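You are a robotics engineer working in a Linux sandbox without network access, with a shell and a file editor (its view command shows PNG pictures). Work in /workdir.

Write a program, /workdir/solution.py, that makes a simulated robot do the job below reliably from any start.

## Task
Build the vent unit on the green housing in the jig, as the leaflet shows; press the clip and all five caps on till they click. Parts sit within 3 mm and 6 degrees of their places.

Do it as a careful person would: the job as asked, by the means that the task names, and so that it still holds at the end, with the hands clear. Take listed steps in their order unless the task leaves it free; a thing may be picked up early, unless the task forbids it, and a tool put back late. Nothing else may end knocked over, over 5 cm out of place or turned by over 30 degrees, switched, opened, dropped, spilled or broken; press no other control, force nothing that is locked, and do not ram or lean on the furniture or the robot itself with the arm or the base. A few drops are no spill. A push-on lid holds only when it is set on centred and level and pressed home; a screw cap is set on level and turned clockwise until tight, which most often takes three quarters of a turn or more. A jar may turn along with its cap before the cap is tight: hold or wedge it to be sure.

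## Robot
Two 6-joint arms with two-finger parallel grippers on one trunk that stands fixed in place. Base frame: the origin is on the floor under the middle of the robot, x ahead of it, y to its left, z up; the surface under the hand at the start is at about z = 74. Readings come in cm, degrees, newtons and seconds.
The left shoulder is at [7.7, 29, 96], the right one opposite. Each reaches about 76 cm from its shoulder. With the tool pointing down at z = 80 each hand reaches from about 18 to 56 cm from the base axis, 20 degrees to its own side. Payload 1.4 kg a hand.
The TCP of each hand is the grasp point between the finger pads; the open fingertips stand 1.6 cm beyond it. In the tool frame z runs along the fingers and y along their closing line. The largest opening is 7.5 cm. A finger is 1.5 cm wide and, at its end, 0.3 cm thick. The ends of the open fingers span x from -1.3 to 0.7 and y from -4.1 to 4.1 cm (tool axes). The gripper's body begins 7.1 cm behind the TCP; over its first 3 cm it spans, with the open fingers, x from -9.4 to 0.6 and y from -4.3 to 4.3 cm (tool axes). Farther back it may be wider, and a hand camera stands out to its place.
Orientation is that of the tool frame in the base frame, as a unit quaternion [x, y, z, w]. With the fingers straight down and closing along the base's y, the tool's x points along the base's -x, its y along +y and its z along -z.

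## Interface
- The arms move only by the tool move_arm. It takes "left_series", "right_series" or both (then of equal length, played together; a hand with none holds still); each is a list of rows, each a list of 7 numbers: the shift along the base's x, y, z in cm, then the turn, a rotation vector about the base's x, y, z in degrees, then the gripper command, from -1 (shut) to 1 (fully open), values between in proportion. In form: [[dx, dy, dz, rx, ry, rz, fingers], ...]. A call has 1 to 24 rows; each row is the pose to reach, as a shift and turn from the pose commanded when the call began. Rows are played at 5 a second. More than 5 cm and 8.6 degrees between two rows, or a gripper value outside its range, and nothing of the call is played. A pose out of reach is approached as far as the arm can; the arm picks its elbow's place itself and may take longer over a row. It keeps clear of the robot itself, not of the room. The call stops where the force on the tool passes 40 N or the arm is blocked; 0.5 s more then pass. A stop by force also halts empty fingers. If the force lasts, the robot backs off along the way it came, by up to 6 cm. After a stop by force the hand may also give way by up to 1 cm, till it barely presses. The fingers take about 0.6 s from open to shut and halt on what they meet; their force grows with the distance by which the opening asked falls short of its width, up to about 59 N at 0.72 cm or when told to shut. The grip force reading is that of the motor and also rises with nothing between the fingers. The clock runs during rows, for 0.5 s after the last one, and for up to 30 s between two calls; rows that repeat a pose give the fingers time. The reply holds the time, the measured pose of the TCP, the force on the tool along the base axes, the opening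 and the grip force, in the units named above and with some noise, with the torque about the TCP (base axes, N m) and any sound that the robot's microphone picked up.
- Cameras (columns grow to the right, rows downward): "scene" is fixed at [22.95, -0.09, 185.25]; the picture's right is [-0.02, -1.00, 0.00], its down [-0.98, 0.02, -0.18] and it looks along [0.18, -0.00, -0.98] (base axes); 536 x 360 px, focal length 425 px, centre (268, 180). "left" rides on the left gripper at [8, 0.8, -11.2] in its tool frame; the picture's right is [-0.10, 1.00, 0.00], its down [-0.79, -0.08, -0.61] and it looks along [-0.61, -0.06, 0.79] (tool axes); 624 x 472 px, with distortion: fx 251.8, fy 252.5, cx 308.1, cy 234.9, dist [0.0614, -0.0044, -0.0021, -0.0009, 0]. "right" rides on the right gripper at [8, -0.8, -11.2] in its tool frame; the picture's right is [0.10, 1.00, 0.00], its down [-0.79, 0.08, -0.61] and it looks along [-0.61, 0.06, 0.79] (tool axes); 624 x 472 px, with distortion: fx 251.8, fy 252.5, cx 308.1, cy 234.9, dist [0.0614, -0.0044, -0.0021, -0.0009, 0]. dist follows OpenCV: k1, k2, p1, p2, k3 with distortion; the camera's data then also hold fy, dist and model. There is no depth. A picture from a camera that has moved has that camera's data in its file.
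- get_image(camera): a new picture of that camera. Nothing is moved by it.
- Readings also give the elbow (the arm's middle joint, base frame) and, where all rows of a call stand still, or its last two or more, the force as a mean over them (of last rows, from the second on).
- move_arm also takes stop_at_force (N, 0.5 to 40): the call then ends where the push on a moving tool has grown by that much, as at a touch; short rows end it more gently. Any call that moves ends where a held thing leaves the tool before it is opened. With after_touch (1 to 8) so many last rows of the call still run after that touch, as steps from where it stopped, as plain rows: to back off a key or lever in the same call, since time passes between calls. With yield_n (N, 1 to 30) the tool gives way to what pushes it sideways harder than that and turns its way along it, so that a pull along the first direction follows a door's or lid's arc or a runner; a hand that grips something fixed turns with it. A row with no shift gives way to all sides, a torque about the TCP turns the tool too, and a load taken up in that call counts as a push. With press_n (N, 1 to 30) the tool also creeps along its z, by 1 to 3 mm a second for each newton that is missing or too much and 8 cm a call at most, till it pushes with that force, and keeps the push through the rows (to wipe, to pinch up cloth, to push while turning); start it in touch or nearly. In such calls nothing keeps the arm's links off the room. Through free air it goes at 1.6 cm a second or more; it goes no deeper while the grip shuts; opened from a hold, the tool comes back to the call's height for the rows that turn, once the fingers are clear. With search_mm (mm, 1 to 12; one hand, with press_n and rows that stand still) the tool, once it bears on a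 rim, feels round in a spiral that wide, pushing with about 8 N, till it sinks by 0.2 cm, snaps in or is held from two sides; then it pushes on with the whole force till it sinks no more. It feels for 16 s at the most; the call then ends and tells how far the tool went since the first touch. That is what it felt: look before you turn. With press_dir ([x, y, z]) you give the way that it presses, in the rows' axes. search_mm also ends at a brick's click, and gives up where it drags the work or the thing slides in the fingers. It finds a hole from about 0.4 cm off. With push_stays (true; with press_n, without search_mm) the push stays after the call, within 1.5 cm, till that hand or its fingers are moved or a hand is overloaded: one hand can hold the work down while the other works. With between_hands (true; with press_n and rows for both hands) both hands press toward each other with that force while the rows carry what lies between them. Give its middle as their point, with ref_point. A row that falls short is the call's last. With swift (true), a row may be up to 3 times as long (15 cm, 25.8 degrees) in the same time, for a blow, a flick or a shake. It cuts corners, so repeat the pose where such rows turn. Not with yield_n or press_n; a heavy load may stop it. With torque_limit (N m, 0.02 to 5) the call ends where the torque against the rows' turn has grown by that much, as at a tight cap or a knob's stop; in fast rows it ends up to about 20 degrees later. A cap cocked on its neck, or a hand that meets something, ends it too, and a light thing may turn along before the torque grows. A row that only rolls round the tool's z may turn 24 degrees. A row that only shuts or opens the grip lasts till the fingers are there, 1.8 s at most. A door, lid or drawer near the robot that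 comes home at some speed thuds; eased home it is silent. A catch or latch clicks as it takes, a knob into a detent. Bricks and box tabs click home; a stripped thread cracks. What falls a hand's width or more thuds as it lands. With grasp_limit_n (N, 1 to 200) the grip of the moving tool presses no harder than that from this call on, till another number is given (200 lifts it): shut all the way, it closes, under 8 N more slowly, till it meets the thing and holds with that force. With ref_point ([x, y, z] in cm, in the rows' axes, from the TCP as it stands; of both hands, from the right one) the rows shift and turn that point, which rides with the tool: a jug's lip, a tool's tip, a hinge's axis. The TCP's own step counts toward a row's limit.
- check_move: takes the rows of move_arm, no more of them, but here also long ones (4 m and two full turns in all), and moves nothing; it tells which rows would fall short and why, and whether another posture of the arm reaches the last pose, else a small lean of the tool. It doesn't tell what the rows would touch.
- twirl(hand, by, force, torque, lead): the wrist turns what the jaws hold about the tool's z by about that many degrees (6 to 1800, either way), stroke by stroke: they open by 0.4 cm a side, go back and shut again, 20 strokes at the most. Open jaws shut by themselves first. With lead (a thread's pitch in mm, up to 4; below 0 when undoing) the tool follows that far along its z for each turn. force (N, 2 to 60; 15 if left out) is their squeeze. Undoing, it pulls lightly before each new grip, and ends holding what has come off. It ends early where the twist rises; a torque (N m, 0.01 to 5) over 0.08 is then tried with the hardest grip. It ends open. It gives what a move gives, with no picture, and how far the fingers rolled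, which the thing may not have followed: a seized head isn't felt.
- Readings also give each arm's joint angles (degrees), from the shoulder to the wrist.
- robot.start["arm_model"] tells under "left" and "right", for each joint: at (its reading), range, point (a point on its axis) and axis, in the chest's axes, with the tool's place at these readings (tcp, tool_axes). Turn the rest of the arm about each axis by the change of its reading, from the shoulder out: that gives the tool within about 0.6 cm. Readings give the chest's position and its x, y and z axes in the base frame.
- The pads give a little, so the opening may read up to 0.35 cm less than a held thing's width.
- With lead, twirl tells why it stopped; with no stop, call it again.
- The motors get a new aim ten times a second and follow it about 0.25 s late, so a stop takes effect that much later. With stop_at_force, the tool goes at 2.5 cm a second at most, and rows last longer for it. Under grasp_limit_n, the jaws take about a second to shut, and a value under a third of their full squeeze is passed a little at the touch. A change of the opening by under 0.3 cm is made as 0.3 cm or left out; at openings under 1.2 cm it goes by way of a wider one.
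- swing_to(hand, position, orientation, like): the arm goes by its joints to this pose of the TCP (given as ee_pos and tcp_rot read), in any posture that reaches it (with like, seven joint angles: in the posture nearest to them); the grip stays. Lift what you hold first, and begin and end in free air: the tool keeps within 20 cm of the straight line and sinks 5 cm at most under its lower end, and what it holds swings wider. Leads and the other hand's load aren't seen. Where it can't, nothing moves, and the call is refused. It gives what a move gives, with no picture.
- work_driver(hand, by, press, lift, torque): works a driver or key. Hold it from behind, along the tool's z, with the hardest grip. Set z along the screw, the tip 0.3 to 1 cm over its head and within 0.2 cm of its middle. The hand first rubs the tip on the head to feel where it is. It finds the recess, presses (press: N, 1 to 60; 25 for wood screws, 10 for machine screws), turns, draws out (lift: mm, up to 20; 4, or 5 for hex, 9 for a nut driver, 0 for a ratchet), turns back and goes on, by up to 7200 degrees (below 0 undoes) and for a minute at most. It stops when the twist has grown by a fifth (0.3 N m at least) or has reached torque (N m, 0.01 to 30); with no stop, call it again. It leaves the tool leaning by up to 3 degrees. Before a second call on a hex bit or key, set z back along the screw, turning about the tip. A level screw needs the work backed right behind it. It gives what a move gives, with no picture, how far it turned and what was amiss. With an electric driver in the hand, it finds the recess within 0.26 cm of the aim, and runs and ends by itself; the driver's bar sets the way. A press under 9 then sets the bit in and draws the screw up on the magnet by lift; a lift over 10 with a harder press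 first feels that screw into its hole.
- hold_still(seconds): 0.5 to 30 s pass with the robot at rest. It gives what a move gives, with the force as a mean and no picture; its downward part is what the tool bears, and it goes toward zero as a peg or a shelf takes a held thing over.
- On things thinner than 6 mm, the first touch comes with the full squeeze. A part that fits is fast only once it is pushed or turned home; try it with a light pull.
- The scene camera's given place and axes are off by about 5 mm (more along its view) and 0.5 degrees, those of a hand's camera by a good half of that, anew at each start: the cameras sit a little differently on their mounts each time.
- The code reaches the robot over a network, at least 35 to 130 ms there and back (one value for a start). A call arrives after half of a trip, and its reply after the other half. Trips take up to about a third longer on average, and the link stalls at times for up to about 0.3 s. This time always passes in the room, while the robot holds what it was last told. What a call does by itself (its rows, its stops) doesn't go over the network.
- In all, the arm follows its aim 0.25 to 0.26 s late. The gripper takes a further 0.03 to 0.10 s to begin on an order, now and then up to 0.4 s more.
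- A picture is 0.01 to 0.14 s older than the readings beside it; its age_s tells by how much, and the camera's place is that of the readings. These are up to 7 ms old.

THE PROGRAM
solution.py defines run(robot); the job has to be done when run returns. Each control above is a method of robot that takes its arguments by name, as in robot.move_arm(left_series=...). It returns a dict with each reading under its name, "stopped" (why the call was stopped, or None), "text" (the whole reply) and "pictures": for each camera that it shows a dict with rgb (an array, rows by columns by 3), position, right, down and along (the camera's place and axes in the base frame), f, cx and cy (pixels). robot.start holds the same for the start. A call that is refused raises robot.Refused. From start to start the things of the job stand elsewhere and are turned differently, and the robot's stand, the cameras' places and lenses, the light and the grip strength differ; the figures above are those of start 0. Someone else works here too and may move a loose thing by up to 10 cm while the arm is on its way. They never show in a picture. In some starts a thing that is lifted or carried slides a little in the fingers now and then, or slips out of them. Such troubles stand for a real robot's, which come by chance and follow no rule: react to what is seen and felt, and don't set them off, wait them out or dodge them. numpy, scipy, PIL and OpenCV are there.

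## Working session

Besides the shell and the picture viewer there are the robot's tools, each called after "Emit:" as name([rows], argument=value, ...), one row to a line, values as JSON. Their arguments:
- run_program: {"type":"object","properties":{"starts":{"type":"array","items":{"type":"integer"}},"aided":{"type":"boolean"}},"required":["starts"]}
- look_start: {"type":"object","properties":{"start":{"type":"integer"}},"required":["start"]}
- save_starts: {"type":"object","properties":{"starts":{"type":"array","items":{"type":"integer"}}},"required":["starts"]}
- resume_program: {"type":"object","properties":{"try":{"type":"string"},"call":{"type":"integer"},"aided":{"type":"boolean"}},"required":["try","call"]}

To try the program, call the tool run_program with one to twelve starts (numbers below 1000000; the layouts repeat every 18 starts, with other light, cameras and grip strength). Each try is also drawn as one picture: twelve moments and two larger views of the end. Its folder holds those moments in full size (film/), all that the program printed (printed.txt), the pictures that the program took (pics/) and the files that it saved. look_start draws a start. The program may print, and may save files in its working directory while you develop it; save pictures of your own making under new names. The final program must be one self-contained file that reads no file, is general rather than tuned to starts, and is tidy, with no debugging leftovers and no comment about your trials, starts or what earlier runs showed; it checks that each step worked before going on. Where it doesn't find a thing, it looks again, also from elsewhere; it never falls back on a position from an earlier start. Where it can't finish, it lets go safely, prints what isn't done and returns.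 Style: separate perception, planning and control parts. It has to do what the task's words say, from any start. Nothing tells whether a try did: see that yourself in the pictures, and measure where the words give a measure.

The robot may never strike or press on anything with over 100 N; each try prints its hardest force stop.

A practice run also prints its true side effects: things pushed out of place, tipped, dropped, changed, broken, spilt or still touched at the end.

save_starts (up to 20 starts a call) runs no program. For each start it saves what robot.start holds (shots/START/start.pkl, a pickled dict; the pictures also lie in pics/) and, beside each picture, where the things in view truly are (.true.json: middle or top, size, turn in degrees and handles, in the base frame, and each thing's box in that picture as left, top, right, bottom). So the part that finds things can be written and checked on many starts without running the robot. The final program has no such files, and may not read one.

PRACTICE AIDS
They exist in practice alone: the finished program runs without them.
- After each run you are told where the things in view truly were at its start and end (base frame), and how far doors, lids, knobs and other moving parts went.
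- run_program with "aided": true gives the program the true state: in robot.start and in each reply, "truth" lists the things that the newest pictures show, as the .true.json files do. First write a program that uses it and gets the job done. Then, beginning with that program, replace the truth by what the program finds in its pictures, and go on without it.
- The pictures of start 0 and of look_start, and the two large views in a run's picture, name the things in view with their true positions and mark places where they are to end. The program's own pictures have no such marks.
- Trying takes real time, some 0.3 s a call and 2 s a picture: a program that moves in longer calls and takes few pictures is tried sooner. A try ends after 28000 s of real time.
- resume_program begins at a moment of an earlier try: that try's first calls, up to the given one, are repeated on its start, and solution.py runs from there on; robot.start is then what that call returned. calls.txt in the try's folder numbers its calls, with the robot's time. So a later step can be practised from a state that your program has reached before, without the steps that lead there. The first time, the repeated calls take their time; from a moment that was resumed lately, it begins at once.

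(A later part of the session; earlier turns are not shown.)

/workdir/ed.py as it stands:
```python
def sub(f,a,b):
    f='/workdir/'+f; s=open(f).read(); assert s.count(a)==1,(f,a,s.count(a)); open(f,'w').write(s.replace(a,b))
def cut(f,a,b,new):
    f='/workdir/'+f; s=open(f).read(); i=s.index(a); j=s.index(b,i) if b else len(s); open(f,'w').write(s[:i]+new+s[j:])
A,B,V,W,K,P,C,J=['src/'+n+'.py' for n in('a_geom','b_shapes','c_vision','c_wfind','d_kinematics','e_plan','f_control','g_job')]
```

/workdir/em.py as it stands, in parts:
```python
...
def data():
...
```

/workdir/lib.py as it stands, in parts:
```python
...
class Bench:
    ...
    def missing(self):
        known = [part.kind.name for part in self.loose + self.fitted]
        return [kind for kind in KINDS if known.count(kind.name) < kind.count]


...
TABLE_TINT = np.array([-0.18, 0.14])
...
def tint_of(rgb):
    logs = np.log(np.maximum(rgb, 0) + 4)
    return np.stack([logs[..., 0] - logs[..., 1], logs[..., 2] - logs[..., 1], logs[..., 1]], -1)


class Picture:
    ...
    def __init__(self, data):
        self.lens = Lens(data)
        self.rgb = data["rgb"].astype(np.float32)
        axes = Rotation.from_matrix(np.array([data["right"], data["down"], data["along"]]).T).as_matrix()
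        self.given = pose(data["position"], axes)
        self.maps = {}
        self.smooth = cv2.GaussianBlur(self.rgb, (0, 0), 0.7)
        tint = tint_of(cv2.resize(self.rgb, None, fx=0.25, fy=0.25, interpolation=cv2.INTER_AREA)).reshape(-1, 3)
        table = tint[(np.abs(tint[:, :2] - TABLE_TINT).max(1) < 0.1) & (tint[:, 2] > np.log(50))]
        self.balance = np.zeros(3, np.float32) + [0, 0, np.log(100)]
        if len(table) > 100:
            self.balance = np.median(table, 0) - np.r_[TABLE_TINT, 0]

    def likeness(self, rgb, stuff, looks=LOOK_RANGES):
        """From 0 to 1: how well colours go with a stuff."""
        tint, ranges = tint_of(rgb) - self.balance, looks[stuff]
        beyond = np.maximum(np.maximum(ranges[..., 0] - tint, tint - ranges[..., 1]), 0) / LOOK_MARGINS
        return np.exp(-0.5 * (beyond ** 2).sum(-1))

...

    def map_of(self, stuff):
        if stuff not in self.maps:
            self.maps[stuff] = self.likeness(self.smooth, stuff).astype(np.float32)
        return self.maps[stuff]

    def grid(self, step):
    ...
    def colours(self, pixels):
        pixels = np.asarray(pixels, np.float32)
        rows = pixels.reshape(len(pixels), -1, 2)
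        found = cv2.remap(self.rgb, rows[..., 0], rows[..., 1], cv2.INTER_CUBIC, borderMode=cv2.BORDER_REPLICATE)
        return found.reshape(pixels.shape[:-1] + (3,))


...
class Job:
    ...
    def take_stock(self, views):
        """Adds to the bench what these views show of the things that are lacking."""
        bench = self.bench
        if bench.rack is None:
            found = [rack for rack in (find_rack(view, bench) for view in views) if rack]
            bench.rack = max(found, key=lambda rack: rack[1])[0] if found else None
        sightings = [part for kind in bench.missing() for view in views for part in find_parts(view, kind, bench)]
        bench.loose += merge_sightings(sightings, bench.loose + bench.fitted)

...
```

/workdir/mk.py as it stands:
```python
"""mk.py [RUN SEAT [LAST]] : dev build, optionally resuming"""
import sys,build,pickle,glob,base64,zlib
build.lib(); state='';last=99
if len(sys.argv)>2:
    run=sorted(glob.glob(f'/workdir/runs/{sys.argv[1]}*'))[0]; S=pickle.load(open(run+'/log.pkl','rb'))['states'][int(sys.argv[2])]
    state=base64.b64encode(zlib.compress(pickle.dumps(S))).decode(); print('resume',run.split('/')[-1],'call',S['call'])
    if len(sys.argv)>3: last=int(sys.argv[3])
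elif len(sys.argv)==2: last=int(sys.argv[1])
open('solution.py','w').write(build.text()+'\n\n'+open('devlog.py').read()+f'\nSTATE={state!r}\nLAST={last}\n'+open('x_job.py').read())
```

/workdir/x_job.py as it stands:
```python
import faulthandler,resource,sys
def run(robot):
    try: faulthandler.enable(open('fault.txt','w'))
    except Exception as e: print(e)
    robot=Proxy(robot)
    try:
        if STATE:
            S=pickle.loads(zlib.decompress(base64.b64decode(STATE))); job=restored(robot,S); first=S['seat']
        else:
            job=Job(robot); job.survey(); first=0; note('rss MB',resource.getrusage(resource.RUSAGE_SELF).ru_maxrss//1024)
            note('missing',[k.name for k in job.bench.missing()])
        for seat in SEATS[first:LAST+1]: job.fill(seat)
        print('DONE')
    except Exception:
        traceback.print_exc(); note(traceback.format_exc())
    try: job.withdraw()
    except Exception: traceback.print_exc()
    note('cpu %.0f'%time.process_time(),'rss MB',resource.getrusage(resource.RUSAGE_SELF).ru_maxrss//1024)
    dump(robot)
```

```bash
cd /workdir && grep -n "smooth\|\.maps\|\.rgb" src/*.py && python3 - <<'EOF'
from ed import *
sub(V,'''        self.rgb = data["rgb"].astype(np.float32)
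''','''        self.rgb = data["rgb"]
''')
sub(V,'''        self.maps = {}
        self.smooth = cv2.GaussianBlur(self.rgb, (0, 0), 0.7)
        tint = tint_of(cv2.resize(self.rgb, None, fx=0.25, fy=0.25, interpolation=cv2.INTER_AREA)).reshape(-1, 3)
''','''        small = cv2.resize(np.float32(self.rgb), None, fx=0.25, fy=0.25, interpolation=cv2.INTER_AREA)
        tint = tint_of(small).reshape(-1, 3)
''')
sub(V,'''    def map_of(self, stuff):
        if stuff not in self.maps:
            self.maps[stuff] = self.likeness(self.smooth, stuff).astype(np.float32)
        return self.maps[stuff]
''','''    @lru_cache(maxsize=12)
    def map_of(self, stuff):
        return np.float32(self.likeness(cv2.GaussianBlur(np.float32(self.rgb), (0, 0), 0.7), stuff))
''')
sub(V,'''        pixels = np.asarray(pixels, np.float32)
        rows = pixels.reshape(len(pixels), -1, 2)
        found = cv2.remap(self.rgb, rows[..., 0], rows[..., 1], cv2.INTER_CUBIC, borderMode=cv2.BORDER_REPLICATE)
''','''        rgb, rows = np.float32(self.rgb), np.float32(pixels).reshape(len(pixels), -1, 2)
        found = cv2.remap(rgb, rows[..., 0], rows[..., 1], cv2.INTER_CUBIC, borderMode=cv2.BORDER_REPLICATE)
''')
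sub(V,'''        self.balance = np.zeros(3, np.float32) + [0, 0, np.log(100)]
        if len(table) > 100:
            self.balance = np.median(table, 0) - np.r_[TABLE_TINT, 0]
''','''        usual = np.r_[TABLE_TINT, np.log(100)]
        self.balance = np.float32((np.median(table, 0) if len(table) > 100 else usual) - np.r_[TABLE_TINT, 0])
''')
sub(J,"for kind in bench.missing() for view in views for part","for view in views for kind in bench.missing() for part")
EOF
time python3 t60.py
```

```text
src/c_vision.py:41:        self.rgb = data["rgb"].astype(np.float32)
src/c_vision.py:44:        self.maps = {}
src/c_vision.py:45:        self.smooth = cv2.GaussianBlur(self.rgb, (0, 0), 0.7)
src/c_vision.py:46:        tint = tint_of(cv2.resize(self.rgb, None, fx=0.25, fy=0.25, interpolation=cv2.INTER_AREA)).reshape(-1, 3)
src/c_vision.py:62:        if stuff not in self.maps:
src/c_vision.py:63:            self.maps[stuff] = self.likeness(self.smooth, stuff).astype(np.float32)
src/c_vision.py:64:        return self.maps[stuff]
src/c_vision.py:81:        found = cv2.remap(self.rgb, rows[..., 0], rows[..., 1], cv2.INTER_CUBIC, borderMode=cv2.BORDER_REPLICATE)
start cur 13 peak 13
imported cur 85 peak 87
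loaded cur 96 peak 96
16
views cur 116 peak 116
cams cur 144 peak 150
walls cur 147 peak 159
stock cur 149 peak 166 17
real	0m21.525s
user	0m23.909s
sys	0m0.595s
```

```bash
cd /workdir && python3 mk.py 99 && python3 -c "import solution" && cat sm.py
```

```text
"""sm.py RUN : per seat summary (gates g, stirs s, presses p, troubles)"""
import sys,glob,re
for a in sys.argv[1:]:
  for d in sorted(glob.glob(f'runs/{a}*')):
    try: t=open(d+'/notes.txt').read()
    except FileNotFoundError: print(d,'no notes'); continue
    o=[];tr=[]
    for part in t.split('=== seat ')[1:]:
        k=int(part.split()[0]); g,s,p=(part.count(w) for w in('  gate ','  stir ','  press '))
        o.append('%d:%s%s%s'%(k,'g%d'%g if g!=1 else '','s%d'%s if s else '','p%d'%p if p>1 else ''))
        tr+=['   seat %d %s'%(k,l[:170]) for l in part.split('\n') if 'TROUBLE' in l or 'REFUSED' in l or 'Stuck' in l and 'raise' not in l or 'stopped' in l or 'out of reach' in l or re.search('heard: (?!snap)',l)]
    print(d[5:],' '.join(x for x in o if not x.endswith(':')),'| snaps',t.count('heard: snap'),'|',t.split('\n')[0][-40:] if 'missing' in t.split('\n')[0] else [l[-50:] for l in t.split('\n') if 'missing' in l]); print(*tr,sep='\n',end='\n' if tr else '')
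```

Emit:
run_program(starts=[230,231,232,233,234,235,237,238,240,241,243,245], aided=true)

```text
start 230: the program ran to its end; ended at 1016 s after 768 calls; force stops 0; side effects: none; picture: runs/043_start230/film.png
truly, at the start (base frame, cm): brass bush middle [43.8, -29.9, 75.2], turned -56.0 degrees; fan wheel middle [49.0, -2.5, 75.1], turned -88.0 degrees; pleated filter middle [50.8, 48.0, 76.9], turned 0.0 degrees; rubber damper middle [26.9, -5.2, 74.6], turned 178.0 degrees; pleated filter middle [50.8, 43.5, 76.9], turned 0.0 degrees; rubber damper middle [32.1, -0.3, 74.6], turned -100.0 degrees; pleated filter middle [50.8, 39.0, 76.9], turned 0.0 degrees; rubber damper middle [37.4, -21.0, 74.6], turned 13.0 degrees; pleated filter middle [50.8, 34.5, 76.9], turned 0.0 degrees; rubber damper middle [37.6, -26.4, 74.6], turned 82.0 degrees; slotted vent cover middle [35.3, 36.6, 75.0], turned 153.0 degrees; spindle clip middle [27.9, -29.5, 74.5], turned -123.0 degrees; corner cap middle [24.4, 10.0, 74.7], turned 2.0 degrees; corner cap middle [28.7, -17.3, 74.7], turned 125.0 degrees; corner cap middle [32.4, -7.2, 74.7], turned -154.0 degrees; corner cap middle [48.9, -19.6, 74.7], turned 65.0 degrees
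truly, at the end (base frame, cm): fan wheel middle [41.9, 15.3, 76.6], turned -68.0 degrees; pleated filter middle [35.5, 15.4, 76.9], turned -89.0 degrees; pleated filter middle [41.9, 21.7, 76.9], turned 0.0 degrees; slotted vent cover middle [41.8, 15.3, 79.8], turned 90.0 degrees; corner cap middle [36.2, 20.9, 79.8], turned 41.0 degrees; corner cap middle [47.4, 20.9, 79.8], turned -175.0 degrees; corner cap middle [47.4, 9.7, 79.8], turned -134.0 degrees; corner cap middle [36.2, 9.7, 79.8], turned 114.0 degrees; dust cap middle [41.8, 15.3, 80.6], turned -150.0 degrees; vent housing middle [41.8, 15.3, 77.4], turned -90.0 degrees
DONE

start 231: the program ran to its end; ended at 1260 s after 929 calls; force stops 0; side effects: none; picture: runs/043_start231/film.png
truly, at the start (base frame, cm): brass bush middle [31.3, 17.0, 75.2], turned 3.0 degrees; fan wheel middle [33.8, -5.1, 75.1], turned 83.0 degrees; pleated filter middle [55.8, 48.0, 76.9], turned 0.0 degrees; rubber damper middle [34.0, 23.1, 74.6], turned 146.0 degrees; pleated filter middle [55.8, 43.5, 76.9], turned 0.0 degrees; rubber damper middle [61.5, 4.7, 74.6], turned -94.0 degrees; pleated filter middle [55.8, 39.0, 76.9], turned 0.0 degrees; rubber damper middle [65.9, -9.9, 74.6], turned -38.0 degrees; pleated filter middle [55.8, 34.5, 76.9], turned 0.0 degrees; rubber damper middle [49.1, -13.6, 74.6], turned 54.0 degrees; slotted vent cover middle [39.4, 43.1, 75.0], turned -163.0 degrees; spindle clip middle [57.7, -6.2, 74.5], turned 165.0 degrees; corner cap middle [33.1, -33.9, 74.7], turned 101.0 degrees; corner cap middle [36.6, -24.2, 74.7], turned 19.0 degrees; corner cap middle [34.0, 8.1, 74.7], turned 94.0 degrees; corner cap middle [39.9, -17.8, 74.7], turned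 -75.0 degrees
truly, at the end (base frame, cm): fan wheel middle [46.7, 15.2, 76.6], turned 122.0 degrees; rubber damper middle [52.3, 9.6, 78.2], turned -164.0 degrees; pleated filter middle [46.7, 8.9, 76.9], turned 0.0 degrees; slotted vent cover middle [46.7, 15.2, 79.8], turned -180.0 degrees; corner cap middle [41.2, 20.8, 79.8], turned -141.0 degrees; corner cap middle [41.2, 9.6, 79.8], turned 60.0 degrees; corner cap middle [52.4, 9.6, 79.8], turned 95.0 degrees; corner cap middle [52.4, 20.8, 79.8], turned -15.0 degrees; dust cap middle [46.7, 15.2, 80.6], turned 125.0 degrees; vent housing middle [46.8, 15.2, 77.4], turned -90.0 degrees
DONE

start 232: the program ran to its end; ended at 1145 s after 883 calls; force stops 0; side effects: none; picture: runs/043_start232/film.png
truly, at the start (base frame, cm): brass bush middle [41.1, -9.5, 75.2], turned -96.0 degrees; fan wheel middle [62.8, -12.5, 75.1], turned -35.0 degrees; pleated filter middle [60.8, 38.0, 76.9], turned 0.0 degrees; rubber damper middle [50.7, -31.1, 74.6], turned -83.0 degrees; pleated filter middle [60.8, 33.5, 76.9], turned 0.0 degrees; rubber damper middle [58.1, -35.0, 74.6], turned -145.0 degrees; pleated filter middle [60.8, 29.0, 76.9], turned 0.0 degrees; rubber damper middle [44.5, -37.0, 74.6], turned -178.0 degrees; pleated filter middle [60.8, 24.5, 76.9], turned 0.0 degrees; rubber damper middle [51.5, -37.4, 74.6], turned -7.0 degrees; slotted vent cover middle [43.6, 27.5, 75.0], turned -58.0 degrees; spindle clip middle [77.3, -30.4, 74.5], turned 99.0 degrees; corner cap middle [51.1, -8.3, 74.7], turned -79.0 degrees; corner cap middle [46.9, -10.8, 74.7], turned -33.0 degrees; corner cap middle [33.6, -11.0, 74.7], turned 133.0 degrees; corner cap middle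 [43.3, -15.7, 74.7], turned 85.0 degrees
truly, at the end (base frame, cm): fan wheel middle [51.9, 5.3, 76.6], turned -15.0 degrees; pleated filter middle [45.5, 5.3, 76.9], turned -90.0 degrees; rubber damper middle [46.3, -0.3, 78.2], turned -102.0 degrees; pleated filter middle [51.9, 11.6, 76.9], turned 0.0 degrees; rubber damper middle [57.4, -0.3, 78.2], turned -135.0 degrees; pleated filter middle [51.9, -1.1, 76.9], turned 0.0 degrees; slotted vent cover middle [51.8, 5.3, 79.8], turned -90.0 degrees; corner cap middle [46.3, 10.9, 79.8], turned -59.0 degrees; corner cap middle [57.5, 10.9, 79.8], turned -3.0 degrees; corner cap middle [57.5, -0.3, 79.8], turned 163.0 degrees; corner cap middle [46.3, -0.3, 79.8], turned 114.0 degrees; dust cap middle [51.8, 5.3, 80.6], turned 80.0 degrees; vent housing middle [51.9, 5.3, 77.4], turned -90.0 degrees
DONE

start 233: the program ran to its end; ended at 1207 s after 913 calls; force stops 0; side effects: none; picture: runs/043_start233/film.png
truly, at the start (base frame, cm): brass bush middle [55.9, -18.6, 75.2], turned -113.0 degrees; fan wheel middle [47.5, -19.0, 75.1], turned 176.0 degrees; pleated filter middle [60.8, 48.0, 76.9], turned 0.0 degrees; rubber damper middle [38.4, -6.7, 74.6], turned -77.0 degrees; pleated filter middle [60.8, 43.5, 76.9], turned 0.0 degrees; rubber damper middle [36.3, 7.4, 74.6], turned -143.0 degrees; pleated filter middle [60.8, 39.0, 76.9], turned 0.0 degrees; rubber damper middle [39.6, -21.7, 74.6], turned 146.0 degrees; pleated filter middle [60.8, 34.5, 76.9], turned 0.0 degrees; rubber damper middle [58.8, -11.2, 74.6], turned 157.0 degrees; slotted vent cover middle [44.0, 38.5, 75.0], turned 137.0 degrees; spindle clip middle [35.6, -33.9, 74.5], turned 166.0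 degrees; corner cap middle [66.7, -5.5, 74.7], turned -131.0 degrees; corner cap middle [35.8, 3.5, 74.7], turned 26.0 degrees; corner cap middle [40.4, -31.2, 74.7], turned -4.0 degrees; corner cap middle [45.9, -30.3, 74.7], turned -43.0 degrees
truly, at the end (base frame, cm): fan wheel middle [51.8, 15.3, 76.6], turned -154.0 degrees; pleated filter middle [45.4, 15.3, 76.9], turned -89.0 degrees; rubber damper middle [57.4, 9.8, 78.2], turned -25.0 degrees; pleated filter middle [51.8, 21.7, 76.9], turned 0.0 degrees; pleated filter middle [51.8, 8.9, 76.9], turned 0.0 degrees; slotted vent cover middle [51.8, 15.3, 79.8], turned 90.0 degrees; corner cap middle [46.2, 20.9, 79.8], turned -60.0 degrees; corner cap middle [57.4, 9.7, 79.8], turned 45.0 degrees; corner cap middle [46.2, 9.7, 79.8], turned 35.0 degrees; corner cap middle [57.4, 20.9, 79.8], turned 36.0 degrees; dust cap middle [51.8, 15.3, 80.6], turned -9.0 degrees; vent housing middle [51.8, 15.3, 77.4], turned -90.0 degrees
DONE

start 234: the program ran to its end; ended at 1123 s after 841 calls; force stops 0; side effects: none; picture: runs/043_start234/film.png
truly, at the start (base frame, cm): brass bush middle [35.5, 9.0, 75.2], turned 87.0 degrees; fan wheel middle [65.0, -15.2, 75.1], turned 89.0 degrees; pleated filter middle [60.8, 38.0, 76.9], turned 0.0 degrees; rubber damper middle [52.8, -20.4, 74.6], turned -59.0 degrees; pleated filter middle [60.8, 33.5, 76.9], turned 0.0 degrees; rubber damper middle [43.9, -9.7, 74.6], turned -68.0 degrees; pleated filter middle [60.8, 29.0, 76.9], turned 0.0 degrees; rubber damper middle [38.4, -28.3, 74.6], turned -94.0 degrees; pleated filter middle [60.8, 24.5, 76.9], turned 0.0 degrees; rubber damper middle [33.5, -29.6, 74.6], turned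 98.0 degrees; slotted vent cover middle [42.5, 35.9, 75.0], turned -126.0 degrees; spindle clip middle [65.6, 4.6, 74.5], turned 120.0 degrees; corner cap middle [36.4, 3.7, 74.7], turned 148.0 degrees; corner cap middle [48.3, -46.4, 74.7], turned 6.0 degrees; corner cap middle [47.6, -21.4, 74.7], turned -20.0 degrees; corner cap middle [48.6, -12.1, 74.7], turned 91.0 degrees
truly, at the end (base frame, cm): fan wheel middle [51.8, 5.4, 76.6], turned 118.0 degrees; pleated filter middle [45.5, 5.3, 76.9], turned -90.0 degrees; rubber damper middle [57.4, -0.3, 78.2], turned -37.0 degrees; pleated filter middle [51.8, -1.1, 76.9], turned 0.0 degrees; rubber damper middle [46.2, -0.2, 78.2], turned -115.0 degrees; slotted vent cover middle [51.8, 5.3, 79.8], turned 180.0 degrees; corner cap middle [57.4, 10.9, 79.8], turned 178.0 degrees; corner cap middle [46.2, -0.3, 79.8], turned 56.0 degrees; corner cap middle [57.4, -0.3, 79.8], turned 0.0 degrees; corner cap middle [46.2, 10.9, 79.8], turned 122.0 degrees; dust cap middle [51.8, 5.3, 80.6], turned -100.0 degrees; vent housing middle [51.8, 5.3, 77.4], turned -90.0 degrees
DONE

start 235: the program ran to its end; ended at 1025 s after 807 calls; force stops 0; side effects: none; picture: runs/043_start235/film.png
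truly, at the start (base frame, cm): brass bush middle [27.5, 21.2, 75.2], turned -34.0 degrees; fan wheel middle [60.4, -13.1, 75.1], turned 136.0 degrees; pleated filter middle [50.8, 48.0, 76.9], turned 0.0 degrees; rubber damper middle [43.4, -23.0, 74.6], turned -8.0 degrees; pleated filter middle [50.8, 43.5, 76.9], turned 0.0 degrees; rubber damper middle [37.6, -23.1, 74.6], turned 10.0 degrees; pleated filter middle [50.8, 39.0, 76.9], turned 0.0 degrees; rubber damper middle [32.5, -35.2, 74.6], turned 124.0 degrees; pleated filter middle [50.8, 34.5, 76.9], turned 0.0 degrees; rubber damper middle [25.8, 12.5, 74.6], turned -39.0 degrees; slotted vent cover middle [33.9, 45.2, 75.0], turned 98.0 degrees; spindle clip middle [22.3, 26.1, 74.5], turned 116.0 degrees; corner cap middle [31.4, -13.7, 74.7], turned -36.0 degrees; corner cap middle [31.2, 13.8, 74.7], turned 152.0 degrees; corner cap middle [47.7, -1.5, 74.7], turned 132.0 degrees; corner cap middle [31.7, -1.8, 74.7], turned 115.0 degrees
truly, at the end (base frame, cm): fan wheel middle [41.9, 15.3, 76.6], turned 166.0 degrees; pleated filter middle [35.5, 15.3, 76.9], turned -90.0 degrees; pleated filter middle [41.9, 21.6, 76.9], turned 0.0 degrees; slotted vent cover middle [41.8, 15.2, 79.8], turned 0.0 degrees; corner cap middle [47.4, 20.8, 79.8], turned 24.0 degrees; corner cap middle [36.2, 20.9, 79.8], turned 122.0 degrees; corner cap middle [36.2, 9.7, 79.8], turned 121.0 degrees; corner cap middle [47.4, 9.6, 79.8], turned 135.0 degrees; dust cap middle [41.8, 15.2, 80.6], turned 12.0 degrees; vent housing middle [41.8, 15.3, 77.4], turned -90.0 degrees
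Beginning this step anew: the brass bush isn't where it was
DONE

start 237: the program ran to its end; ended at 1142 s after 891 calls; force stops 0; side effects: none; picture: runs/043_start237/film.png
truly, at the start (base frame, cm): brass bush middle [45.0, -27.7, 75.2], turned 119.0 degrees; fan wheel middle [63.0, -20.9, 75.1], turned -170.0 degrees; pleated filter middle [60.8, 38.0, 76.9], turned 0.0 degrees; rubber damper middle [33.9, 2.9, 74.6], turned 21.0 degrees; pleated filter middle [60.8, 33.5, 76.9], turned 0.0 degrees; rubber damper middle [52.8, -12.5, 74.6], turned 91.0 degrees; pleated filter middle [60.8, 29.0, 76.9], turned 0.0 degrees; rubber damper middle [64.3, -4.3, 74.6], turned 17.0 degrees; pleated filter middle [60.8, 24.5, 76.9], turned 0.0 degrees; rubber damper middle [56.6, -44.7, 74.6], turned 40.0 degrees; slotted vent cover middle [43.2, 30.5, 75.0], turned 124.0 degrees; spindle clip middle [39.8, -41.8, 74.5], turned -35.0 degrees; corner cap middle [46.0, -10.8, 74.7], turned 41.0 degrees; corner cap middle [59.5, -8.7, 74.7], turned 135.0 degrees; corner cap middle [42.5, -16.7, 74.7], turned -93.0 degrees; corner cap middle [47.2, -23.8, 74.7], turned 117.0 degrees
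truly, at the end (base frame, cm): fan wheel middle [51.9, 5.3, 76.6], turned -141.0 degrees; pleated filter middle [45.5, 5.3, 76.9], turned -90.0 degrees; rubber damper middle [57.5, 10.9, 78.2], turned 38.0 degrees; pleated filter middle [51.9, -1.1, 76.9], turned 0.0 degrees; rubber damper middle [57.4, -0.3, 78.2], turned 104.0 degrees; rubber damper middle [46.3, 10.9, 78.2], turned 106.0 degrees; pleated filter middle [51.9, 11.7, 76.9], turned 0.0 degrees; rubber damper middle [46.3, -0.3, 78.2], turned 113.0 degrees; slotted vent cover middle [51.8, 5.3, 79.8], turned 90.0 degrees; corner cap middle [57.5, -0.3, 79.8], turned 62.0 degrees; corner cap middle [46.3, 10.9, 79.8], turned -175.0 degrees; corner cap middle [57.5, 10.9, 79.8], turned -73.0 degrees; corner cap middle [46.3, -0.3, 79.8], turned 136.0 degrees; dust cap middle [51.8, 5.3, 80.6], turned -127.0 degrees
DONE

start 238: the program ran to its end; ended at 1088 s after 837 calls; force stops 0; side effects: none; picture: runs/043_start238/film.png
truly, at the start (base frame, cm): brass bush middle [36.7, -10.5, 75.2], turned 8.0 degrees; fan wheel middle [63.3, -25.2, 75.1], turned -90.0 degrees; pleated filter middle [65.8, 33.0, 76.9], turned 0.0 degrees; rubber damper middle [52.3, -17.7, 74.6], turned 7.0 degrees; pleated filter middle [65.8, 28.5, 76.9], turned 0.0 degrees; rubber damper middle [54.9, -13.1, 74.6], turned -23.0 degrees; pleated filter middle [65.8, 24.0, 76.9], turned 0.0 degrees; rubber damper middle [48.6, -29.4, 74.6], turned 166.0 degrees; pleated filter middle [65.8, 19.5, 76.9], turned 0.0 degrees; rubber damper middle [40.6, -17.0, 74.6], turned 62.0 degrees; slotted vent cover middle [47.5, 38.2, 75.0], turned 94.0 degrees; spindle clip middle [41.9, -4.0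, 74.5], turned 26.0 degrees; corner cap middle [42.0, -29.4, 74.7], turned 80.0 degrees; corner cap middle [73.0, -19.6, 74.7], turned 175.0 degrees; corner cap middle [50.9, -13.8, 74.7], turned 81.0 degrees; corner cap middle [51.6, -36.7, 74.7], turned 122.0 degrees
truly, at the end (base frame, cm): fan wheel middle [56.8, 0.4, 76.6], turned -60.0 degrees; pleated filter middle [56.9, -6.0, 76.9], turned 0.0 degrees; rubber damper middle [51.3, -5.2, 78.2], turned -35.0 degrees; rubber damper middle [51.3, 6.0, 78.2], turned 15.0 degrees; pleated filter middle [56.9, 6.7, 76.9], turned 0.0 degrees; pleated filter middle [50.5, 0.3, 76.9], turned -90.0 degrees; slotted vent cover middle [56.9, 0.3, 79.8], turned 90.0 degrees; corner cap middle [51.2, -5.3, 79.8], turned 109.0 degrees; corner cap middle [51.3, 5.9, 79.8], turned -116.0 degrees; corner cap middle [62.5, 5.9, 79.8], turned 80.0 degrees; corner cap middle [62.4, -5.3, 79.8], turned 163.0 degrees; dust cap middle [56.9, 0.3, 80.6], turned 48.0 degrees
DONE

start 240: the program ran to its end; ended at 1000 s after 781 calls; force stops 0; side effects: none; picture: runs/043_start240/film.png
truly, at the start (base frame, cm): brass bush middle [51.8, -3.0, 75.2], turned 168.0 degrees; fan wheel middle [32.7, -4.7, 75.1], turned -99.0 degrees; pleated filter middle [50.8, 48.0, 76.9], turned 0.0 degrees; rubber damper middle [45.5, -15.9, 74.6], turned -94.0 degrees; pleated filter middle [50.8, 43.5, 76.9], turned 0.0 degrees; rubber damper middle [26.2, 14.0, 74.6], turned -30.0 degrees; pleated filter middle [50.8, 39.0, 76.9], turned 0.0 degrees; rubber damper middle [36.1, -15.4, 74.6], turned -156.0 degrees; pleated filter middle [50.8, 34.5, 76.9], turned 0.0 degrees; rubber damper middle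 [28.3, -12.8, 74.6], turned 58.0 degrees; slotted vent cover middle [34.6, 36.7, 75.0], turned 130.0 degrees; spindle clip middle [31.6, -27.1, 74.5], turned -108.0 degrees; corner cap middle [30.4, 2.8, 74.7], turned -167.0 degrees; corner cap middle [53.0, 2.1, 74.7], turned -157.0 degrees; corner cap middle [40.4, -16.5, 74.7], turned 80.0 degrees; corner cap middle [43.3, -31.5, 74.7], turned 57.0 degrees
truly, at the end (base frame, cm): fan wheel middle [41.9, 15.3, 76.6], turned -71.0 degrees; pleated filter middle [41.9, 21.7, 76.9], turned 0.0 degrees; rubber damper middle [36.3, 20.9, 78.2], turned 36.0 degrees; pleated filter middle [35.5, 15.3, 76.9], turned -90.0 degrees; rubber damper middle [36.3, 9.7, 78.2], turned -148.0 degrees; slotted vent cover middle [41.8, 15.2, 79.8], turned 90.0 degrees; corner cap middle [47.4, 9.7, 79.8], turned -117.0 degrees; corner cap middle [47.5, 20.9, 79.8], turned -117.0 degrees; corner cap middle [36.3, 20.9, 79.8], turned 111.0 degrees; corner cap middle [36.2, 9.7, 79.8], turned 107.0 degrees; dust cap middle [41.8, 15.2, 80.6], turned -46.0 degrees; vent housing middle [41.9, 15.3, 77.4], turned -90.0 degrees
DONE

start 241: the program ran to its end; ended at 1200 s after 881 calls; force stops 0; side effects: none; picture: runs/043_start241/film.png
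truly, at the start (base frame, cm): brass bush middle [43.0, -4.4, 75.2], turned -35.0 degrees; fan wheel middle [55.1, -11.0, 75.1], turned 16.0 degrees; pleated filter middle [60.8, 43.0, 76.9], turned 0.0 degrees; rubber damper middle [35.1, 21.5, 74.6], turned 162.0 degrees; pleated filter middle [60.8, 38.5, 76.9], turned 0.0 degrees; rubber damper middle [49.9, -24.5, 74.6], turned 58.0 degrees; pleated filter middle [60.8, 34.0, 76.9], turned 0.0 degrees; rubber damper middle [65.8, -26.6, 74.6], turned 153.0 degrees; pleated filter middle [60.8, 29.5, 76.9], turned 0.0 degrees; rubber damper middle [38.3, 4.5, 74.6], turned 137.0 degrees; slotted vent cover middle [44.8, 41.7, 75.0], turned 129.0 degrees; spindle clip middle [54.1, -37.3, 74.5], turned -74.0 degrees; corner cap middle [43.8, -12.1, 74.7], turned 130.0 degrees; corner cap middle [46.2, -16.3, 74.7], turned 28.0 degrees; corner cap middle [41.6, -20.4, 74.7], turned -162.0 degrees; corner cap middle [35.5, -1.8, 74.7], turned -29.0 degrees
truly, at the end (base frame, cm): fan wheel middle [51.9, 10.3, 76.6], turned 35.0 degrees; pleated filter middle [45.5, 10.2, 76.9], turned -90.0 degrees; pleated filter middle [51.9, 16.5, 76.9], turned 0.0 degrees; rubber damper middle [46.2, 4.6, 78.2], turned 98.0 degrees; pleated filter middle [51.8, 3.9, 76.9], turned 0.0 degrees; rubber damper middle [46.2, 15.8, 78.2], turned -96.0 degrees; rubber damper middle [57.4, 4.6, 78.2], turned 160.0 degrees; slotted vent cover middle [51.8, 10.1, 79.8], turned 90.0 degrees; corner cap middle [57.4, 15.8, 79.8], turned 170.0 degrees; corner cap middle [46.2, 15.8, 79.8], turned 99.0 degrees; corner cap middle [46.2, 4.6, 79.8], turned -142.0 degrees; corner cap middle [57.4, 4.6, 79.8], turned 12.0 degrees;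 dust cap middle [51.8, 10.1, 80.6], turned 119.0 degrees; vent housing middle [51.8, 10.2, 77.4], turned -90.0 degrees
Beginning this step anew: the rubber damper isn't where it was
DONE

start 243: the program ran to its end; ended at 1047 s after 815 calls; force stops 0; side effects: none; picture: runs/043_start243/film.png
truly, at the start (base frame, cm): brass bush middle [44.1, -16.7, 75.2], turned -176.0 degrees; fan wheel middle [55.1, -10.2, 75.1], turned -2.0 degrees; pleated filter middle [50.8, 48.0, 76.9], turned 0.0 degrees; rubber damper middle [40.2, -10.8, 74.6], turned 151.0 degrees; pleated filter middle [50.8, 43.5, 76.9], turned 0.0 degrees; rubber damper middle [26.3, 15.9, 74.6], turned -59.0 degrees; pleated filter middle [50.8, 39.0, 76.9], turned 0.0 degrees; rubber damper middle [69.2, -13.0, 74.6], turned -40.0 degrees; pleated filter middle [50.8, 34.5, 76.9], turned 0.0 degrees; rubber damper middle [37.7, -21.0, 74.6], turned 142.0 degrees; slotted vent cover middle [33.3, 51.7, 75.0], turned -149.0 degrees; spindle clip middle [46.2, -20.6, 74.5], turned -121.0 degrees; corner cap middle [30.3, -23.5, 74.7], turned 163.0 degrees; corner cap middle [22.2, 4.4, 74.7], turned -22.0 degrees; corner cap middle [50.7, -22.6, 74.7], turned 148.0 degrees; corner cap middle [25.0, 10.8, 74.7], turned -64.0 degrees
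truly, at the end (base frame, cm): fan wheel middle [41.9, 15.2, 76.6], turned 29.0 degrees; pleated filter middle [35.5, 15.3, 76.9], turned -90.0 degrees; slotted vent cover middle [41.8, 15.2, 79.8], turned -180.0 degrees; corner cap middle [36.2, 20.8, 79.8], turned -117.0 degrees; corner cap middle [47.4, 20.8, 79.8], turned 58.0 degrees; corner cap middle [36.2, 9.6, 79.8], turned -162.0 degrees; corner cap middle [47.4, 9.6, 79.8], turned -33.0 degrees; dust cap middle [41.8, 15.2, 80.6], turned 169.0 degrees; vent housing middle [41.8, 15.2, 77.4], turned -90.0 degrees
DONE

start 245: the program ran to its end; ended at 1125 s after 871 calls; force stops 0; side effects: none; picture: runs/043_start245/film.png
truly, at the start (base frame, cm): brass bush middle [40.8, -8.7, 75.2], turned -141.0 degrees; fan wheel middle [67.9, -14.2, 75.1], turned 59.0 degrees; pleated filter middle [60.8, 38.0, 76.9], turned 0.0 degrees; rubber damper middle [58.5, -36.5, 74.6], turned 135.0 degrees; pleated filter middle [60.8, 33.5, 76.9], turned 0.0 degrees; rubber damper middle [48.7, -11.2, 74.6], turned -27.0 degrees; pleated filter middle [60.8, 29.0, 76.9], turned 0.0 degrees; rubber damper middle [45.4, -21.9, 74.6], turned 30.0 degrees; pleated filter middle [60.8, 24.5, 76.9], turned 0.0 degrees; rubber damper middle [51.5, -7.1, 74.6], turned -25.0 degrees; slotted vent cover middle [44.4, 38.5, 75.0], turned -116.0 degrees; spindle clip middle [34.0, -12.1, 74.5], turned 39.0 degrees; corner cap middle [36.7, 17.2, 74.7], turned -149.0 degrees; corner cap middle [68.8, -32.9, 74.7], turned -27.0 degrees; corner cap middle [50.3, -33.9, 74.7], turned -134.0 degrees; corner cap middle [34.1, -5.8, 74.7], turned -125.0 degrees
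truly, at the end (base frame, cm): fan wheel middle [51.8, 5.3, 76.6], turned 76.0 degrees; pleated filter middle [45.5, 5.3, 76.9], turned -90.0 degrees; rubber damper middle [46.2, -0.3, 78.2], turned -166.0 degrees; pleated filter middle [51.9, 11.7, 76.9], turned 0.0 degrees; rubber damper middle [57.4, -0.3, 78.2], turned 50.0 degrees; pleated filter middle [51.8, -1.0, 76.9], turned 0.0 degrees; slotted vent cover middle [51.8, 5.3, 79.8], turned 180.0 degrees; corner cap middle [57.4, 10.9, 79.8], turned -138.0 degrees; corner cap middle [46.2, 10.9, 79.8], turned 44.0 degrees; corner cap middle [46.2, -0.3, 79.8], turned -104.0 degrees; corner cap middle [57.4, -0.3, 79.8], turned -96.0 degrees; dust cap middle [51.8, 5.3, 80.6], turned -3.0 degrees; vent housing middle [51.8, 5.3, 77.4], turned -90.0 degrees
DONE
```

```bash
cd /workdir && cat src/d_kinematics.py src/f_control.py
```

```text
# ======================================================================================
# Planning: the arms' kinematics and their calibration
# ======================================================================================

# An elbow is kept bent by this much: near a straight one the force readings run wild.
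LEAST_BEND = 17.0
TRUNK_CORNER = np.array([16.7, 49.0, 86.2])
HAND_CORNERS = np.vstack([block.corners for block in hand_shape(WIDEST).blocks + [CAMERA_BODY]])


class Chain:
    """An arm's joints as the robot describes them.  Works on rows of joint angles."""

    def __init__(self, start, side):
        model = start["arm_model"][side]
        ranges = np.array(model["range"], float)
        self.used = np.flatnonzero(ranges[:, 1] > ranges[:, 0])
        self.limits, self.home = ranges[self.used].T, np.array(model["at"])[self.used]
        chest = pose(start["chest position"], np.array(start["chest axes"]).T)
        self.points = apply(chest, np.array(model["point"])[self.used])
        self.axes = unit(np.array(model["axis"])[self.used] @ chest[:3, :3].T)
        self.end = chest @ pose(model["tcp"], Rotation.from_matrix(np.array(model["tool_axes"]).T).as_matrix())
        self.cross = np.cross(np.eye(3), self.axes[:, None])
        upper, fore = np.diff(self.points[1:4], axis=0)
        self.straight = self.home[2] - np.degrees(np.arctan2(np.cross(upper, fore) @ self.axes[2], upper @ fore))

    def links(self, joints):
        """The tool's poses, and the points and axes of the joints."""
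        angles = np.radians(np.reshape(joints, (-1, 6)) - self.home)[..., None, None]
        turns = np.eye(3) + np.sin(angles) * self.cross + (1 - np.cos(angles)) * (self.cross @ self.cross)
        steps = np.tile(np.eye(4), turns.shape[:2] + (1, 1))
        steps[..., :3, :3], steps[..., :3, 3] = turns, self.points - (turns @ self.points[..., None])[..., 0]
        for k in range(1, 6):
            steps[:, k] = steps[:, k - 1] @ steps[:, k]
        points = (steps[..., :3, :3] @ self.points[..., None])[..., 0] + steps[..., :3, 3]
        return steps[:, 5] @ self.end, points, (steps[..., :3, :3] @ self.axes[..., None])[..., 0]

    def forward(self, joints):
        return self.links(joints)[0].reshape(np.shape(joints)[:-1] + (4, 4))

    def refine(self, joints, tool):
        """Coarse readings of the joints, made to agree with the reading of the tool's pose."""
        now, points, axes = (rows[0] for rows in self.links(joints))
        J = np.hstack([np.radians(np.cross(axes, now[:3, 3] - points)), axes])
        error = np.r_[(tool - now)[:3, 3], turn_of(tool @ inverse(now))]
        return joints + J @ np.linalg.solve(J.T @ J + np.diag([0.03] * 3 + [1.5] * 3), error)

    def solve(self, tools, seed=None, margin=0.0, offsets=0.0):
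        """Joint angles that, with offsets added, come nearest to these poses, and by how far they miss them."""
        goals = np.reshape(tools, (-1, 4, 4))
        joints = np.tile(self.home if seed is None else seed, (len(goals), 1))
        if seed is None:
            wrist = self.points[4] - self.points[0]
            aim = apply(goals @ inverse(self.end), self.points[4]) - self.points[0]
            joints[:, 0] += self.axes[0, 2] * wrap(heading_of(aim) - heading_of(wrist))
        low, high = self.limits + [[margin], [-margin]]
        low[2] = max(low[2], self.straight + LEAST_BEND)
        misses, busy = np.zeros(len(goals)), np.arange(len(goals))
        for _ in range(30):
            now, points, axes = self.links(joints[busy] + offsets)
            twist = Rotation.from_matrix(goals[busy, :3, :3] @ now[:, :3, :3].transpose(0, 2, 1)).as_rotvec()
            error = np.hstack([goals[busy, :3, 3] - now[:, :3, 3], 20 * twist])
            misses[busy] = np.linalg.norm(error, axis=1)
            J = np.concatenate([np.cross(axes, now[:, None, :3, 3] - points), 20 * axes], 2)
            damping = (0.01 + 0.3 * np.minimum(misses[busy], 10))[:, None, None] * np.eye(6)
            for _ in range(2):
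                step = np.degrees(np.linalg.solve(J @ J.transpose(0, 2, 1) + damping, J @ error[..., None]))[..., 0]
                at_limit = np.where(step < 0, joints[busy] <= low, joints[busy] >= high)
                if not at_limit.any():
                    break
                J[at_limit] = 0
            step *= 20 / np.maximum(np.abs(step).max(1, keepdims=True), 20)
            moved = np.clip(joints[busy] + step, low, high)
            going = np.abs(moved - joints[busy]).max(1) > 2e-3
            joints[busy], busy = moved, busy[going]
            if not len(busy):
                break
        return joints.reshape(np.shape(tools)[:-2] + (6,)), misses.reshape(np.shape(tools)[:-2])

    def bend(self, joints):
        return joints[..., 2] - self.straight

    def slack(self, joints):
        """About how many degrees these joint angles keep from their limits and from the trunk."""
        room = np.minimum(joints - self.limits[0], self.limits[1] - joints).min(-1)
        tools = self.forward(joints)[..., :3, :]
        gap = (np.abs(tools[..., :3] @ HAND_CORNERS.T + tools[..., 3:]) - TRUNK_CORNER[:, None]).max(-2).min(-1)
        return np.minimum(room, 3 * gap)


class Calibration:
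    """Where a hand's camera truly is, in the jig's axes, at given joint readings; learnt from views of the jig."""

    # Spreads of the joints' offsets, of their sag, of the base's pose and of the camera's mount.
    SPREAD = np.r_[0.7, 1, 1, 3.5, 3, 3.5, 0.01, 0.7, 0.7, 0.7, 0.5, 0.2,
                   3, 3, 1, 0.2, 0.2, 2.5, 0.35, 0.35, 0.35, 0.35, 0.35, 0.35]
    SCATTER = np.square([0.06, 0.06, 0.06, 0.12, 0.12, 0.12])
    LEVERS = np.array([50, 50, 30, 15, 15, 5])

    def __init__(self, chain, base, mount):
        self.chain, self.base, self.mount = chain, base, mount
        self.errors = np.zeros(len(self.SPREAD))
        self.joints, self.cameras, self.weights = [], [], []

    def _bends(self, joints):
        tools, points, axes = self.chain.links(joints)
        weight = apply(tools, [-3.5, 0, -11])[:, None]
        return (np.cross(weight - points, -UP) * axes).sum(-1) / self.LEVERS

    def _cameras(self, joints, bends, errors):
        tools = self.chain.forward(joints + errors[:6] + errors[6:12] * bends)
        return nudged(self.base, errors[12:18]) @ tools @ nudged(self.mount, errors[18:])

    def camera(self, joints):
        return self._cameras(joints, self._bends(joints)[0], self.errors)

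    def solve(self, cameras, seed=None, margin=0.0):
        """The joint readings at which the camera has these poses, and by how far they miss them."""
        base, mount = nudged(self.base, self.errors[12:18]), nudged(self.mount, self.errors[18:])
        joints, misses = self.chain.solve(inverse(base) @ cameras @ inverse(mount), seed, margin, self.errors[:6])
        return joints - self.errors[6:12] * self._bends(joints).reshape(joints.shape), misses

    def learn(self, joints, camera, information):
        self.joints.append(joints)
        self.cameras.append(inverse(camera))
        covariance = np.linalg.inv(information) + np.diag(self.SCATTER)
        self.weights.append(np.linalg.cholesky(np.linalg.inv(covariance)).T)
        joints, backs, weights = np.array(self.joints), np.array(self.cameras), np.array(self.weights)
        bends = self._bends(joints)

        def misses(x):
            D = backs @ self._cameras(joints, bends, x)
            steps = np.hstack([D[:, :3, 3], Rotation.from_matrix(D[:, :3, :3]).as_rotvec(degrees=True)])
            return (weights @ steps[..., None]).ravel()

        for scale in (30, 4) if len(joints) < 8 else (4,):
            self.errors = robust_fit(misses, scale ** 2, self.errors, information_of(*self.SPREAD), scale, 2)[0]


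# ======================================================================================
# Control
# ======================================================================================

# A part that gets this far beside its place is sliding off what should guide it.
ASTRAY = 0.6


class Trouble(Exception):
    """A step has not worked."""


class Lost(Trouble):
    """A part isn't where it was believed to be: at this point."""

    def __init__(self, why, point):
        super().__init__(why)
        self.point = point


def heard_click(reply):
    return any(line.startswith("heard") and ("snap" in line or "click" in line) for line in reply["text"].splitlines())


class Arm:
    """One arm with its gripper and camera.  Its poses are in the jig's axes and are those of the true fingers."""

    LAG = np.array([0.15, 0.35, 0.2, 0.22, 0.2, 0.25])
    STIFFNESS = np.array([80, 80, 80, 10, 10, 10])
    DRAG = 0.5
    MOST_ROWS = 24

    def __init__(self, robot, side):
        self.robot, self.side = robot, side
        self.chain = Chain(robot.start, side)
        self._read(robot.start)
        self.aim, self.grip, self.load = self.joints, 1.0, None
        self.first_picture = Picture(robot.start["pictures"][side])
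        given = inverse(self.chain.forward(self.joints)) @ self.first_picture.given
        self.mount = find_mount(self.first_picture, given, self.opening)[0]
        self.calibration, self.correction = None, np.eye(4)
        self.drag, self.clicked = self.DRAG, False
        self.relax()

    def _read(self, reply):
        tool = pose(reply[self.side + "_ee_pos"], Rotation.from_quat(reply[self.side + "_tcp_rot"]).as_matrix())
        self.joints = self.chain.refine(np.array(reply[self.side + "_joint angles"])[self.chain.used], tool)
        self.opening = max(reply[self.side + "_gripper_width"], 0.0)

    def foot(self):
        return apply(self.calibration.base, self.chain.points[0])

    def camera_at(self, joints):
        return self.correction @ self.calibration.camera(joints)

    def tool_at(self, joints):
        return self.camera_at(joints) @ inverse(self.mount)

    def tool(self):
        return self.tool_at(self.joints)

    def solve(self, tools, seed=None, margin=0.0):
        return self.calibration.solve(inverse(self.correction) @ tools @ self.mount, seed, margin)

    def hand(self):
        """The hand and its load, in the camera's axes."""
        things = [(hand_shape(self.opening), np.eye(4))] + ([] if self.load is None else [self.load.thing()])
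        return seen_from(self.mount, things)

    def holds(self, kind):
        return -0.35 < self.opening - kind.width < 0.2

    def look(self):
        picture = Picture(self.robot.get_image(camera=self.side)["pictures"][self.side])
        return View(picture, self.camera_at(self.joints), self.hand())

    def learn(self, camera, information):
        """Takes in where the camera has been seen to be."""
        self.calibration.learn(self.joints, camera, information)
        self.correction = camera @ inverse(self.calibration.camera(self.joints))

    def relax(self):
        """Aims at where the arm is.  That ends any push, and makes the aim known again."""
        self.aim = self.joints
        tool, like = self.chain.forward(self.aim), np.zeros(7)
        like[self.chain.used] = self.aim
        try:
            self._read(self.robot.swing_to(hand=self.side, position=tool[:3, 3].tolist(), like=like.tolist(),
                                           orientation=Rotation.from_matrix(tool[:3, :3]).as_quat().tolist()))
        except self.robot.Refused:
            pass

    def play(self, rows, **options):
        """Plays rows of joint angles in one call."""
        begin = self.chain.forward(self.aim)
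        series = [[float(v) for v in (*(tool - begin)[:3, 3], *turn_of(tool @ inverse(begin)), self.grip)]
                  for tool in self.chain.forward(np.array(rows))]
        try:
            reply = self.robot.move_arm(**{self.side + "_series": series}, **options)
        except self.robot.Refused as why:
            self.relax()
            raise Trouble("a move of the %s arm was refused: %s" % (self.side, why)) from None
        self._read(reply)
        self.aim = rows[-1]
        self.clicked |= heard_click(reply)
        if reply["stopped"] or "out of reach" in reply["text"]:
            self.relax()
            self._read(self.robot.hold_still(seconds=1))
        if self.load and not self.holds(self.load.kind):
            load, self.load = self.load, None
            raise Lost("the %s has slipped out of the fingers" % load.kind.name, (self.tool() @ load.pose)[:3, 3])
        return reply

    def play_all(self, rows):
        for some in np.array_split(rows, -(-len(rows) // self.MOST_ROWS)):
            stopped = self.play(some)["stopped"]
            if stopped:
                raise Trouble("the %s arm was stopped: %s" % (self.side, stopped))

    def follow(self, way, pace=1.0):
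        """Moves along a way of joint angles, aiming a little beyond its end to make up for friction."""
        rows = timed(self.chain, np.vstack([self.aim, way]), pace)
        heading = np.clip((rows[-1] - np.vstack([self.joints, rows])[-min(4, len(rows) + 1)]) / 0.3, -1, 1)
        self.play_all(np.vstack([rows[:-1], [rows[-1] + self.LAG * heading] * 2, rows[-1:]]))
        if np.abs(self.joints - self.aim).max() > 1.2:
            self._read(self.robot.hold_still(seconds=1))

    def travel(self, obstacles, goal):
        """Goes up, across and down to these joint angles."""
        way = plan_way(self, obstacles, goal, self.load)
        self.correction, self.drag = np.eye(4), self.DRAG
        self.follow(way)

    def move_to(self, tool, pace=0.35):
        self.follow(straight_way(self, self.aim, tool), pace)

    def lower(self, tool, point, step, tolerance=np.inf, steering=0.5, patience=0.9):
        """Feels its way down to a pose in steps, keeping a point of the tool over its place.

        Tells whether it got there.  It gives up, resting on what is in the way, when the aim has run ahead of the
        tool by patience more than it needs to in free air.
        """
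        aim, goal = self.tool_at(self.aim), apply(tool, point)
        miss, waits = apply(self.tool(), point) - goal, 0
        while True:
            down = np.clip(miss[2], 0.15, step) if miss[2] > 0.08 else min(miss[2] + 0.2, 0)
            waits += down <= 0
            if waits > 3 or (down == 0 and np.linalg.norm(miss[:2]) < tolerance):
                return True
            twist = wrap(heading_of(self.tool()[:3, 1]) - heading_of(tool[:3, 1]))
            place = apply(aim, point) - np.r_[steering * miss[:2], down]
            aim = flat_pose(place, -steering * twist) @ pose([0, 0, 0], aim[:3, :3]) @ pose(-point)
            rows = np.linspace(self.aim, self.solve(aim, self.aim, 0.3)[0], 2 + int(abs(down) / 0.4))[1:]
            stopped = self.play(rows)["stopped"]
            before, miss = miss, apply(self.tool(), point) - goal
            lead = (apply(self.tool(), point) - place)[2]
            if (before - miss)[2] > 0.7 * down > 0:
                self.drag = np.clip(lead, 0.3, 1.2)
            if stopped or lead > self.drag + patience or (not steering and np.linalg.norm(miss[:2]) > ASTRAY):
                return False

    def bearing(self, point, force):
        """By how much the soft joints have to be aimed off to push a point of the tool straight down with a force."""
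        heights = np.array([apply(self.tool_at(self.joints + 0.1 * axis), point)[2] for axis in np.eye(6)])
        levers = (heights - apply(self.tool(), point)[2]) / 100 / np.radians(0.1)
        return -np.degrees(force * levers / self.STIFFNESS)

    def rub(self, tools, point):
        """Bears down lightly with a point of the tool and moves along these poses, at the height where it rests."""
        def resting(tools):
            height = apply(self.tool(), point)[2]
            tools = np.array([shifted(T, (height - apply(T, point)[2]) * UP) for T in tools])
            return self.solve(tools, self.joints, 0.3)[0]

        rows = resting(tools) + self.bearing(point, 2.5)
        lead_in = np.linspace(self.aim, rows[0], 2 + int(np.abs(rows[0] - self.aim).max() / 3))[1:-1]
        self.play_all(np.vstack([lead_in, rows]))
        self.play(np.linspace(self.aim, resting(tools[-1:])[0], 3)[1:])

    def press(self, point, forces):
        """Pushes a point of the tool straight down, harder and harder, till it clicks or begins to slide aside."""
        rest, start = self.joints, apply(self.tool(), point)
        for force in forces:
            reply = self.play(np.linspace(self.aim, rest + self.bearing(point, force), 4)[1:])
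            slid = np.linalg.norm((apply(self.tool(), point) - start)[:2])
            note('    push', force, self.clicked, apply(self.tool(), point) - start, np.array(reply[self.side + '_contact_force']))  #dev
            if self.clicked or reply["stopped"] or slid > 0.4 + 0.03 * force:
                break
        self.play(np.linspace(self.aim, rest, 7)[1:])

    def ask_opening(self, opening):
        """The fingers go to this opening with the next move."""
        self.grip = float(np.clip(2 * opening / WIDEST - 1, -1, 1))

    def set_opening(self, opening, **options):
        self.ask_opening(opening)
        self.play([self.aim] * 3, **options)


class Insertion:
    """The moves by which an arm brings the part that it holds down into a place, whose mouth is at the height entry.

    A move is a small shift and turn of the part, in the axes of the place.
    """

    ROCKS = (0, 4, -4, 8, -8)

    def __init__(self, arm, place, entry):
        self.arm, self.load, self.place, self.entry = arm, arm.load, place, entry
        self.bottom = place[2, 3]

    def tool_at(self, height, move):
        return shifted(self.place, (height - self.bottom) * UP) @ move @ inverse(self.load.pose)

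    def miss(self):
        return (self.arm.tool() @ self.load.pose - self.place)[:3, 3]

    def is_astray(self, leeway=0.0):
        return np.linalg.norm(self.miss()[:2]) > ASTRAY + leeway

    def is_down(self):
        between_posts = self.load.kind is not FILTER or abs(self.miss() @ self.place[:3, 0]) < 0.28
        return self.miss()[2] < 0.35 and between_posts and not self.is_astray()

    def lower(self, height, step, move, **how):
        return self.arm.lower(self.tool_at(height, move), self.load.pose[:3, 3], step, **how)

    def stir(self, moves):
        self.arm.rub([self.tool_at(self.bottom, move) for move in moves], self.load.pose[:3, 3])

    def sink(self, move):
        """Lets the part find its own way down.  Where it wedges, it is rocked about the fingers' closing line."""
        if not self.lower(self.entry - 0.7, 0.3, move, steering=0, patience=0.45):
            return
        deepest = self.bottom - (0 if self.load.kind is DAMPER else 0.6)
        self.lower(deepest, 0.5, move, steering=0)
        axis = (inverse(self.place) @ self.arm.tool())[:3, 1]
        for before, after in zip(self.ROCKS, self.ROCKS[1:]):
            if self.load.kind.clicks or self.is_down() or self.is_astray():
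                break
            moves = [pose([0, 0, 0], turn(angle * axis)) for angle in np.linspace(before, after, 6)]
            self.stir(moves)
            self.lower(deepest, 0.3, moves[-1], steering=0)
            note('  rock', after, self.where())  #dev

    def where(self):  #dev
        P = self.arm.tool() @ self.load.pose  #dev
        return np.r_[(P - self.place)[:2, 3], P[2, 3], turn_of(P @ inverse(self.place))]  #dev
```

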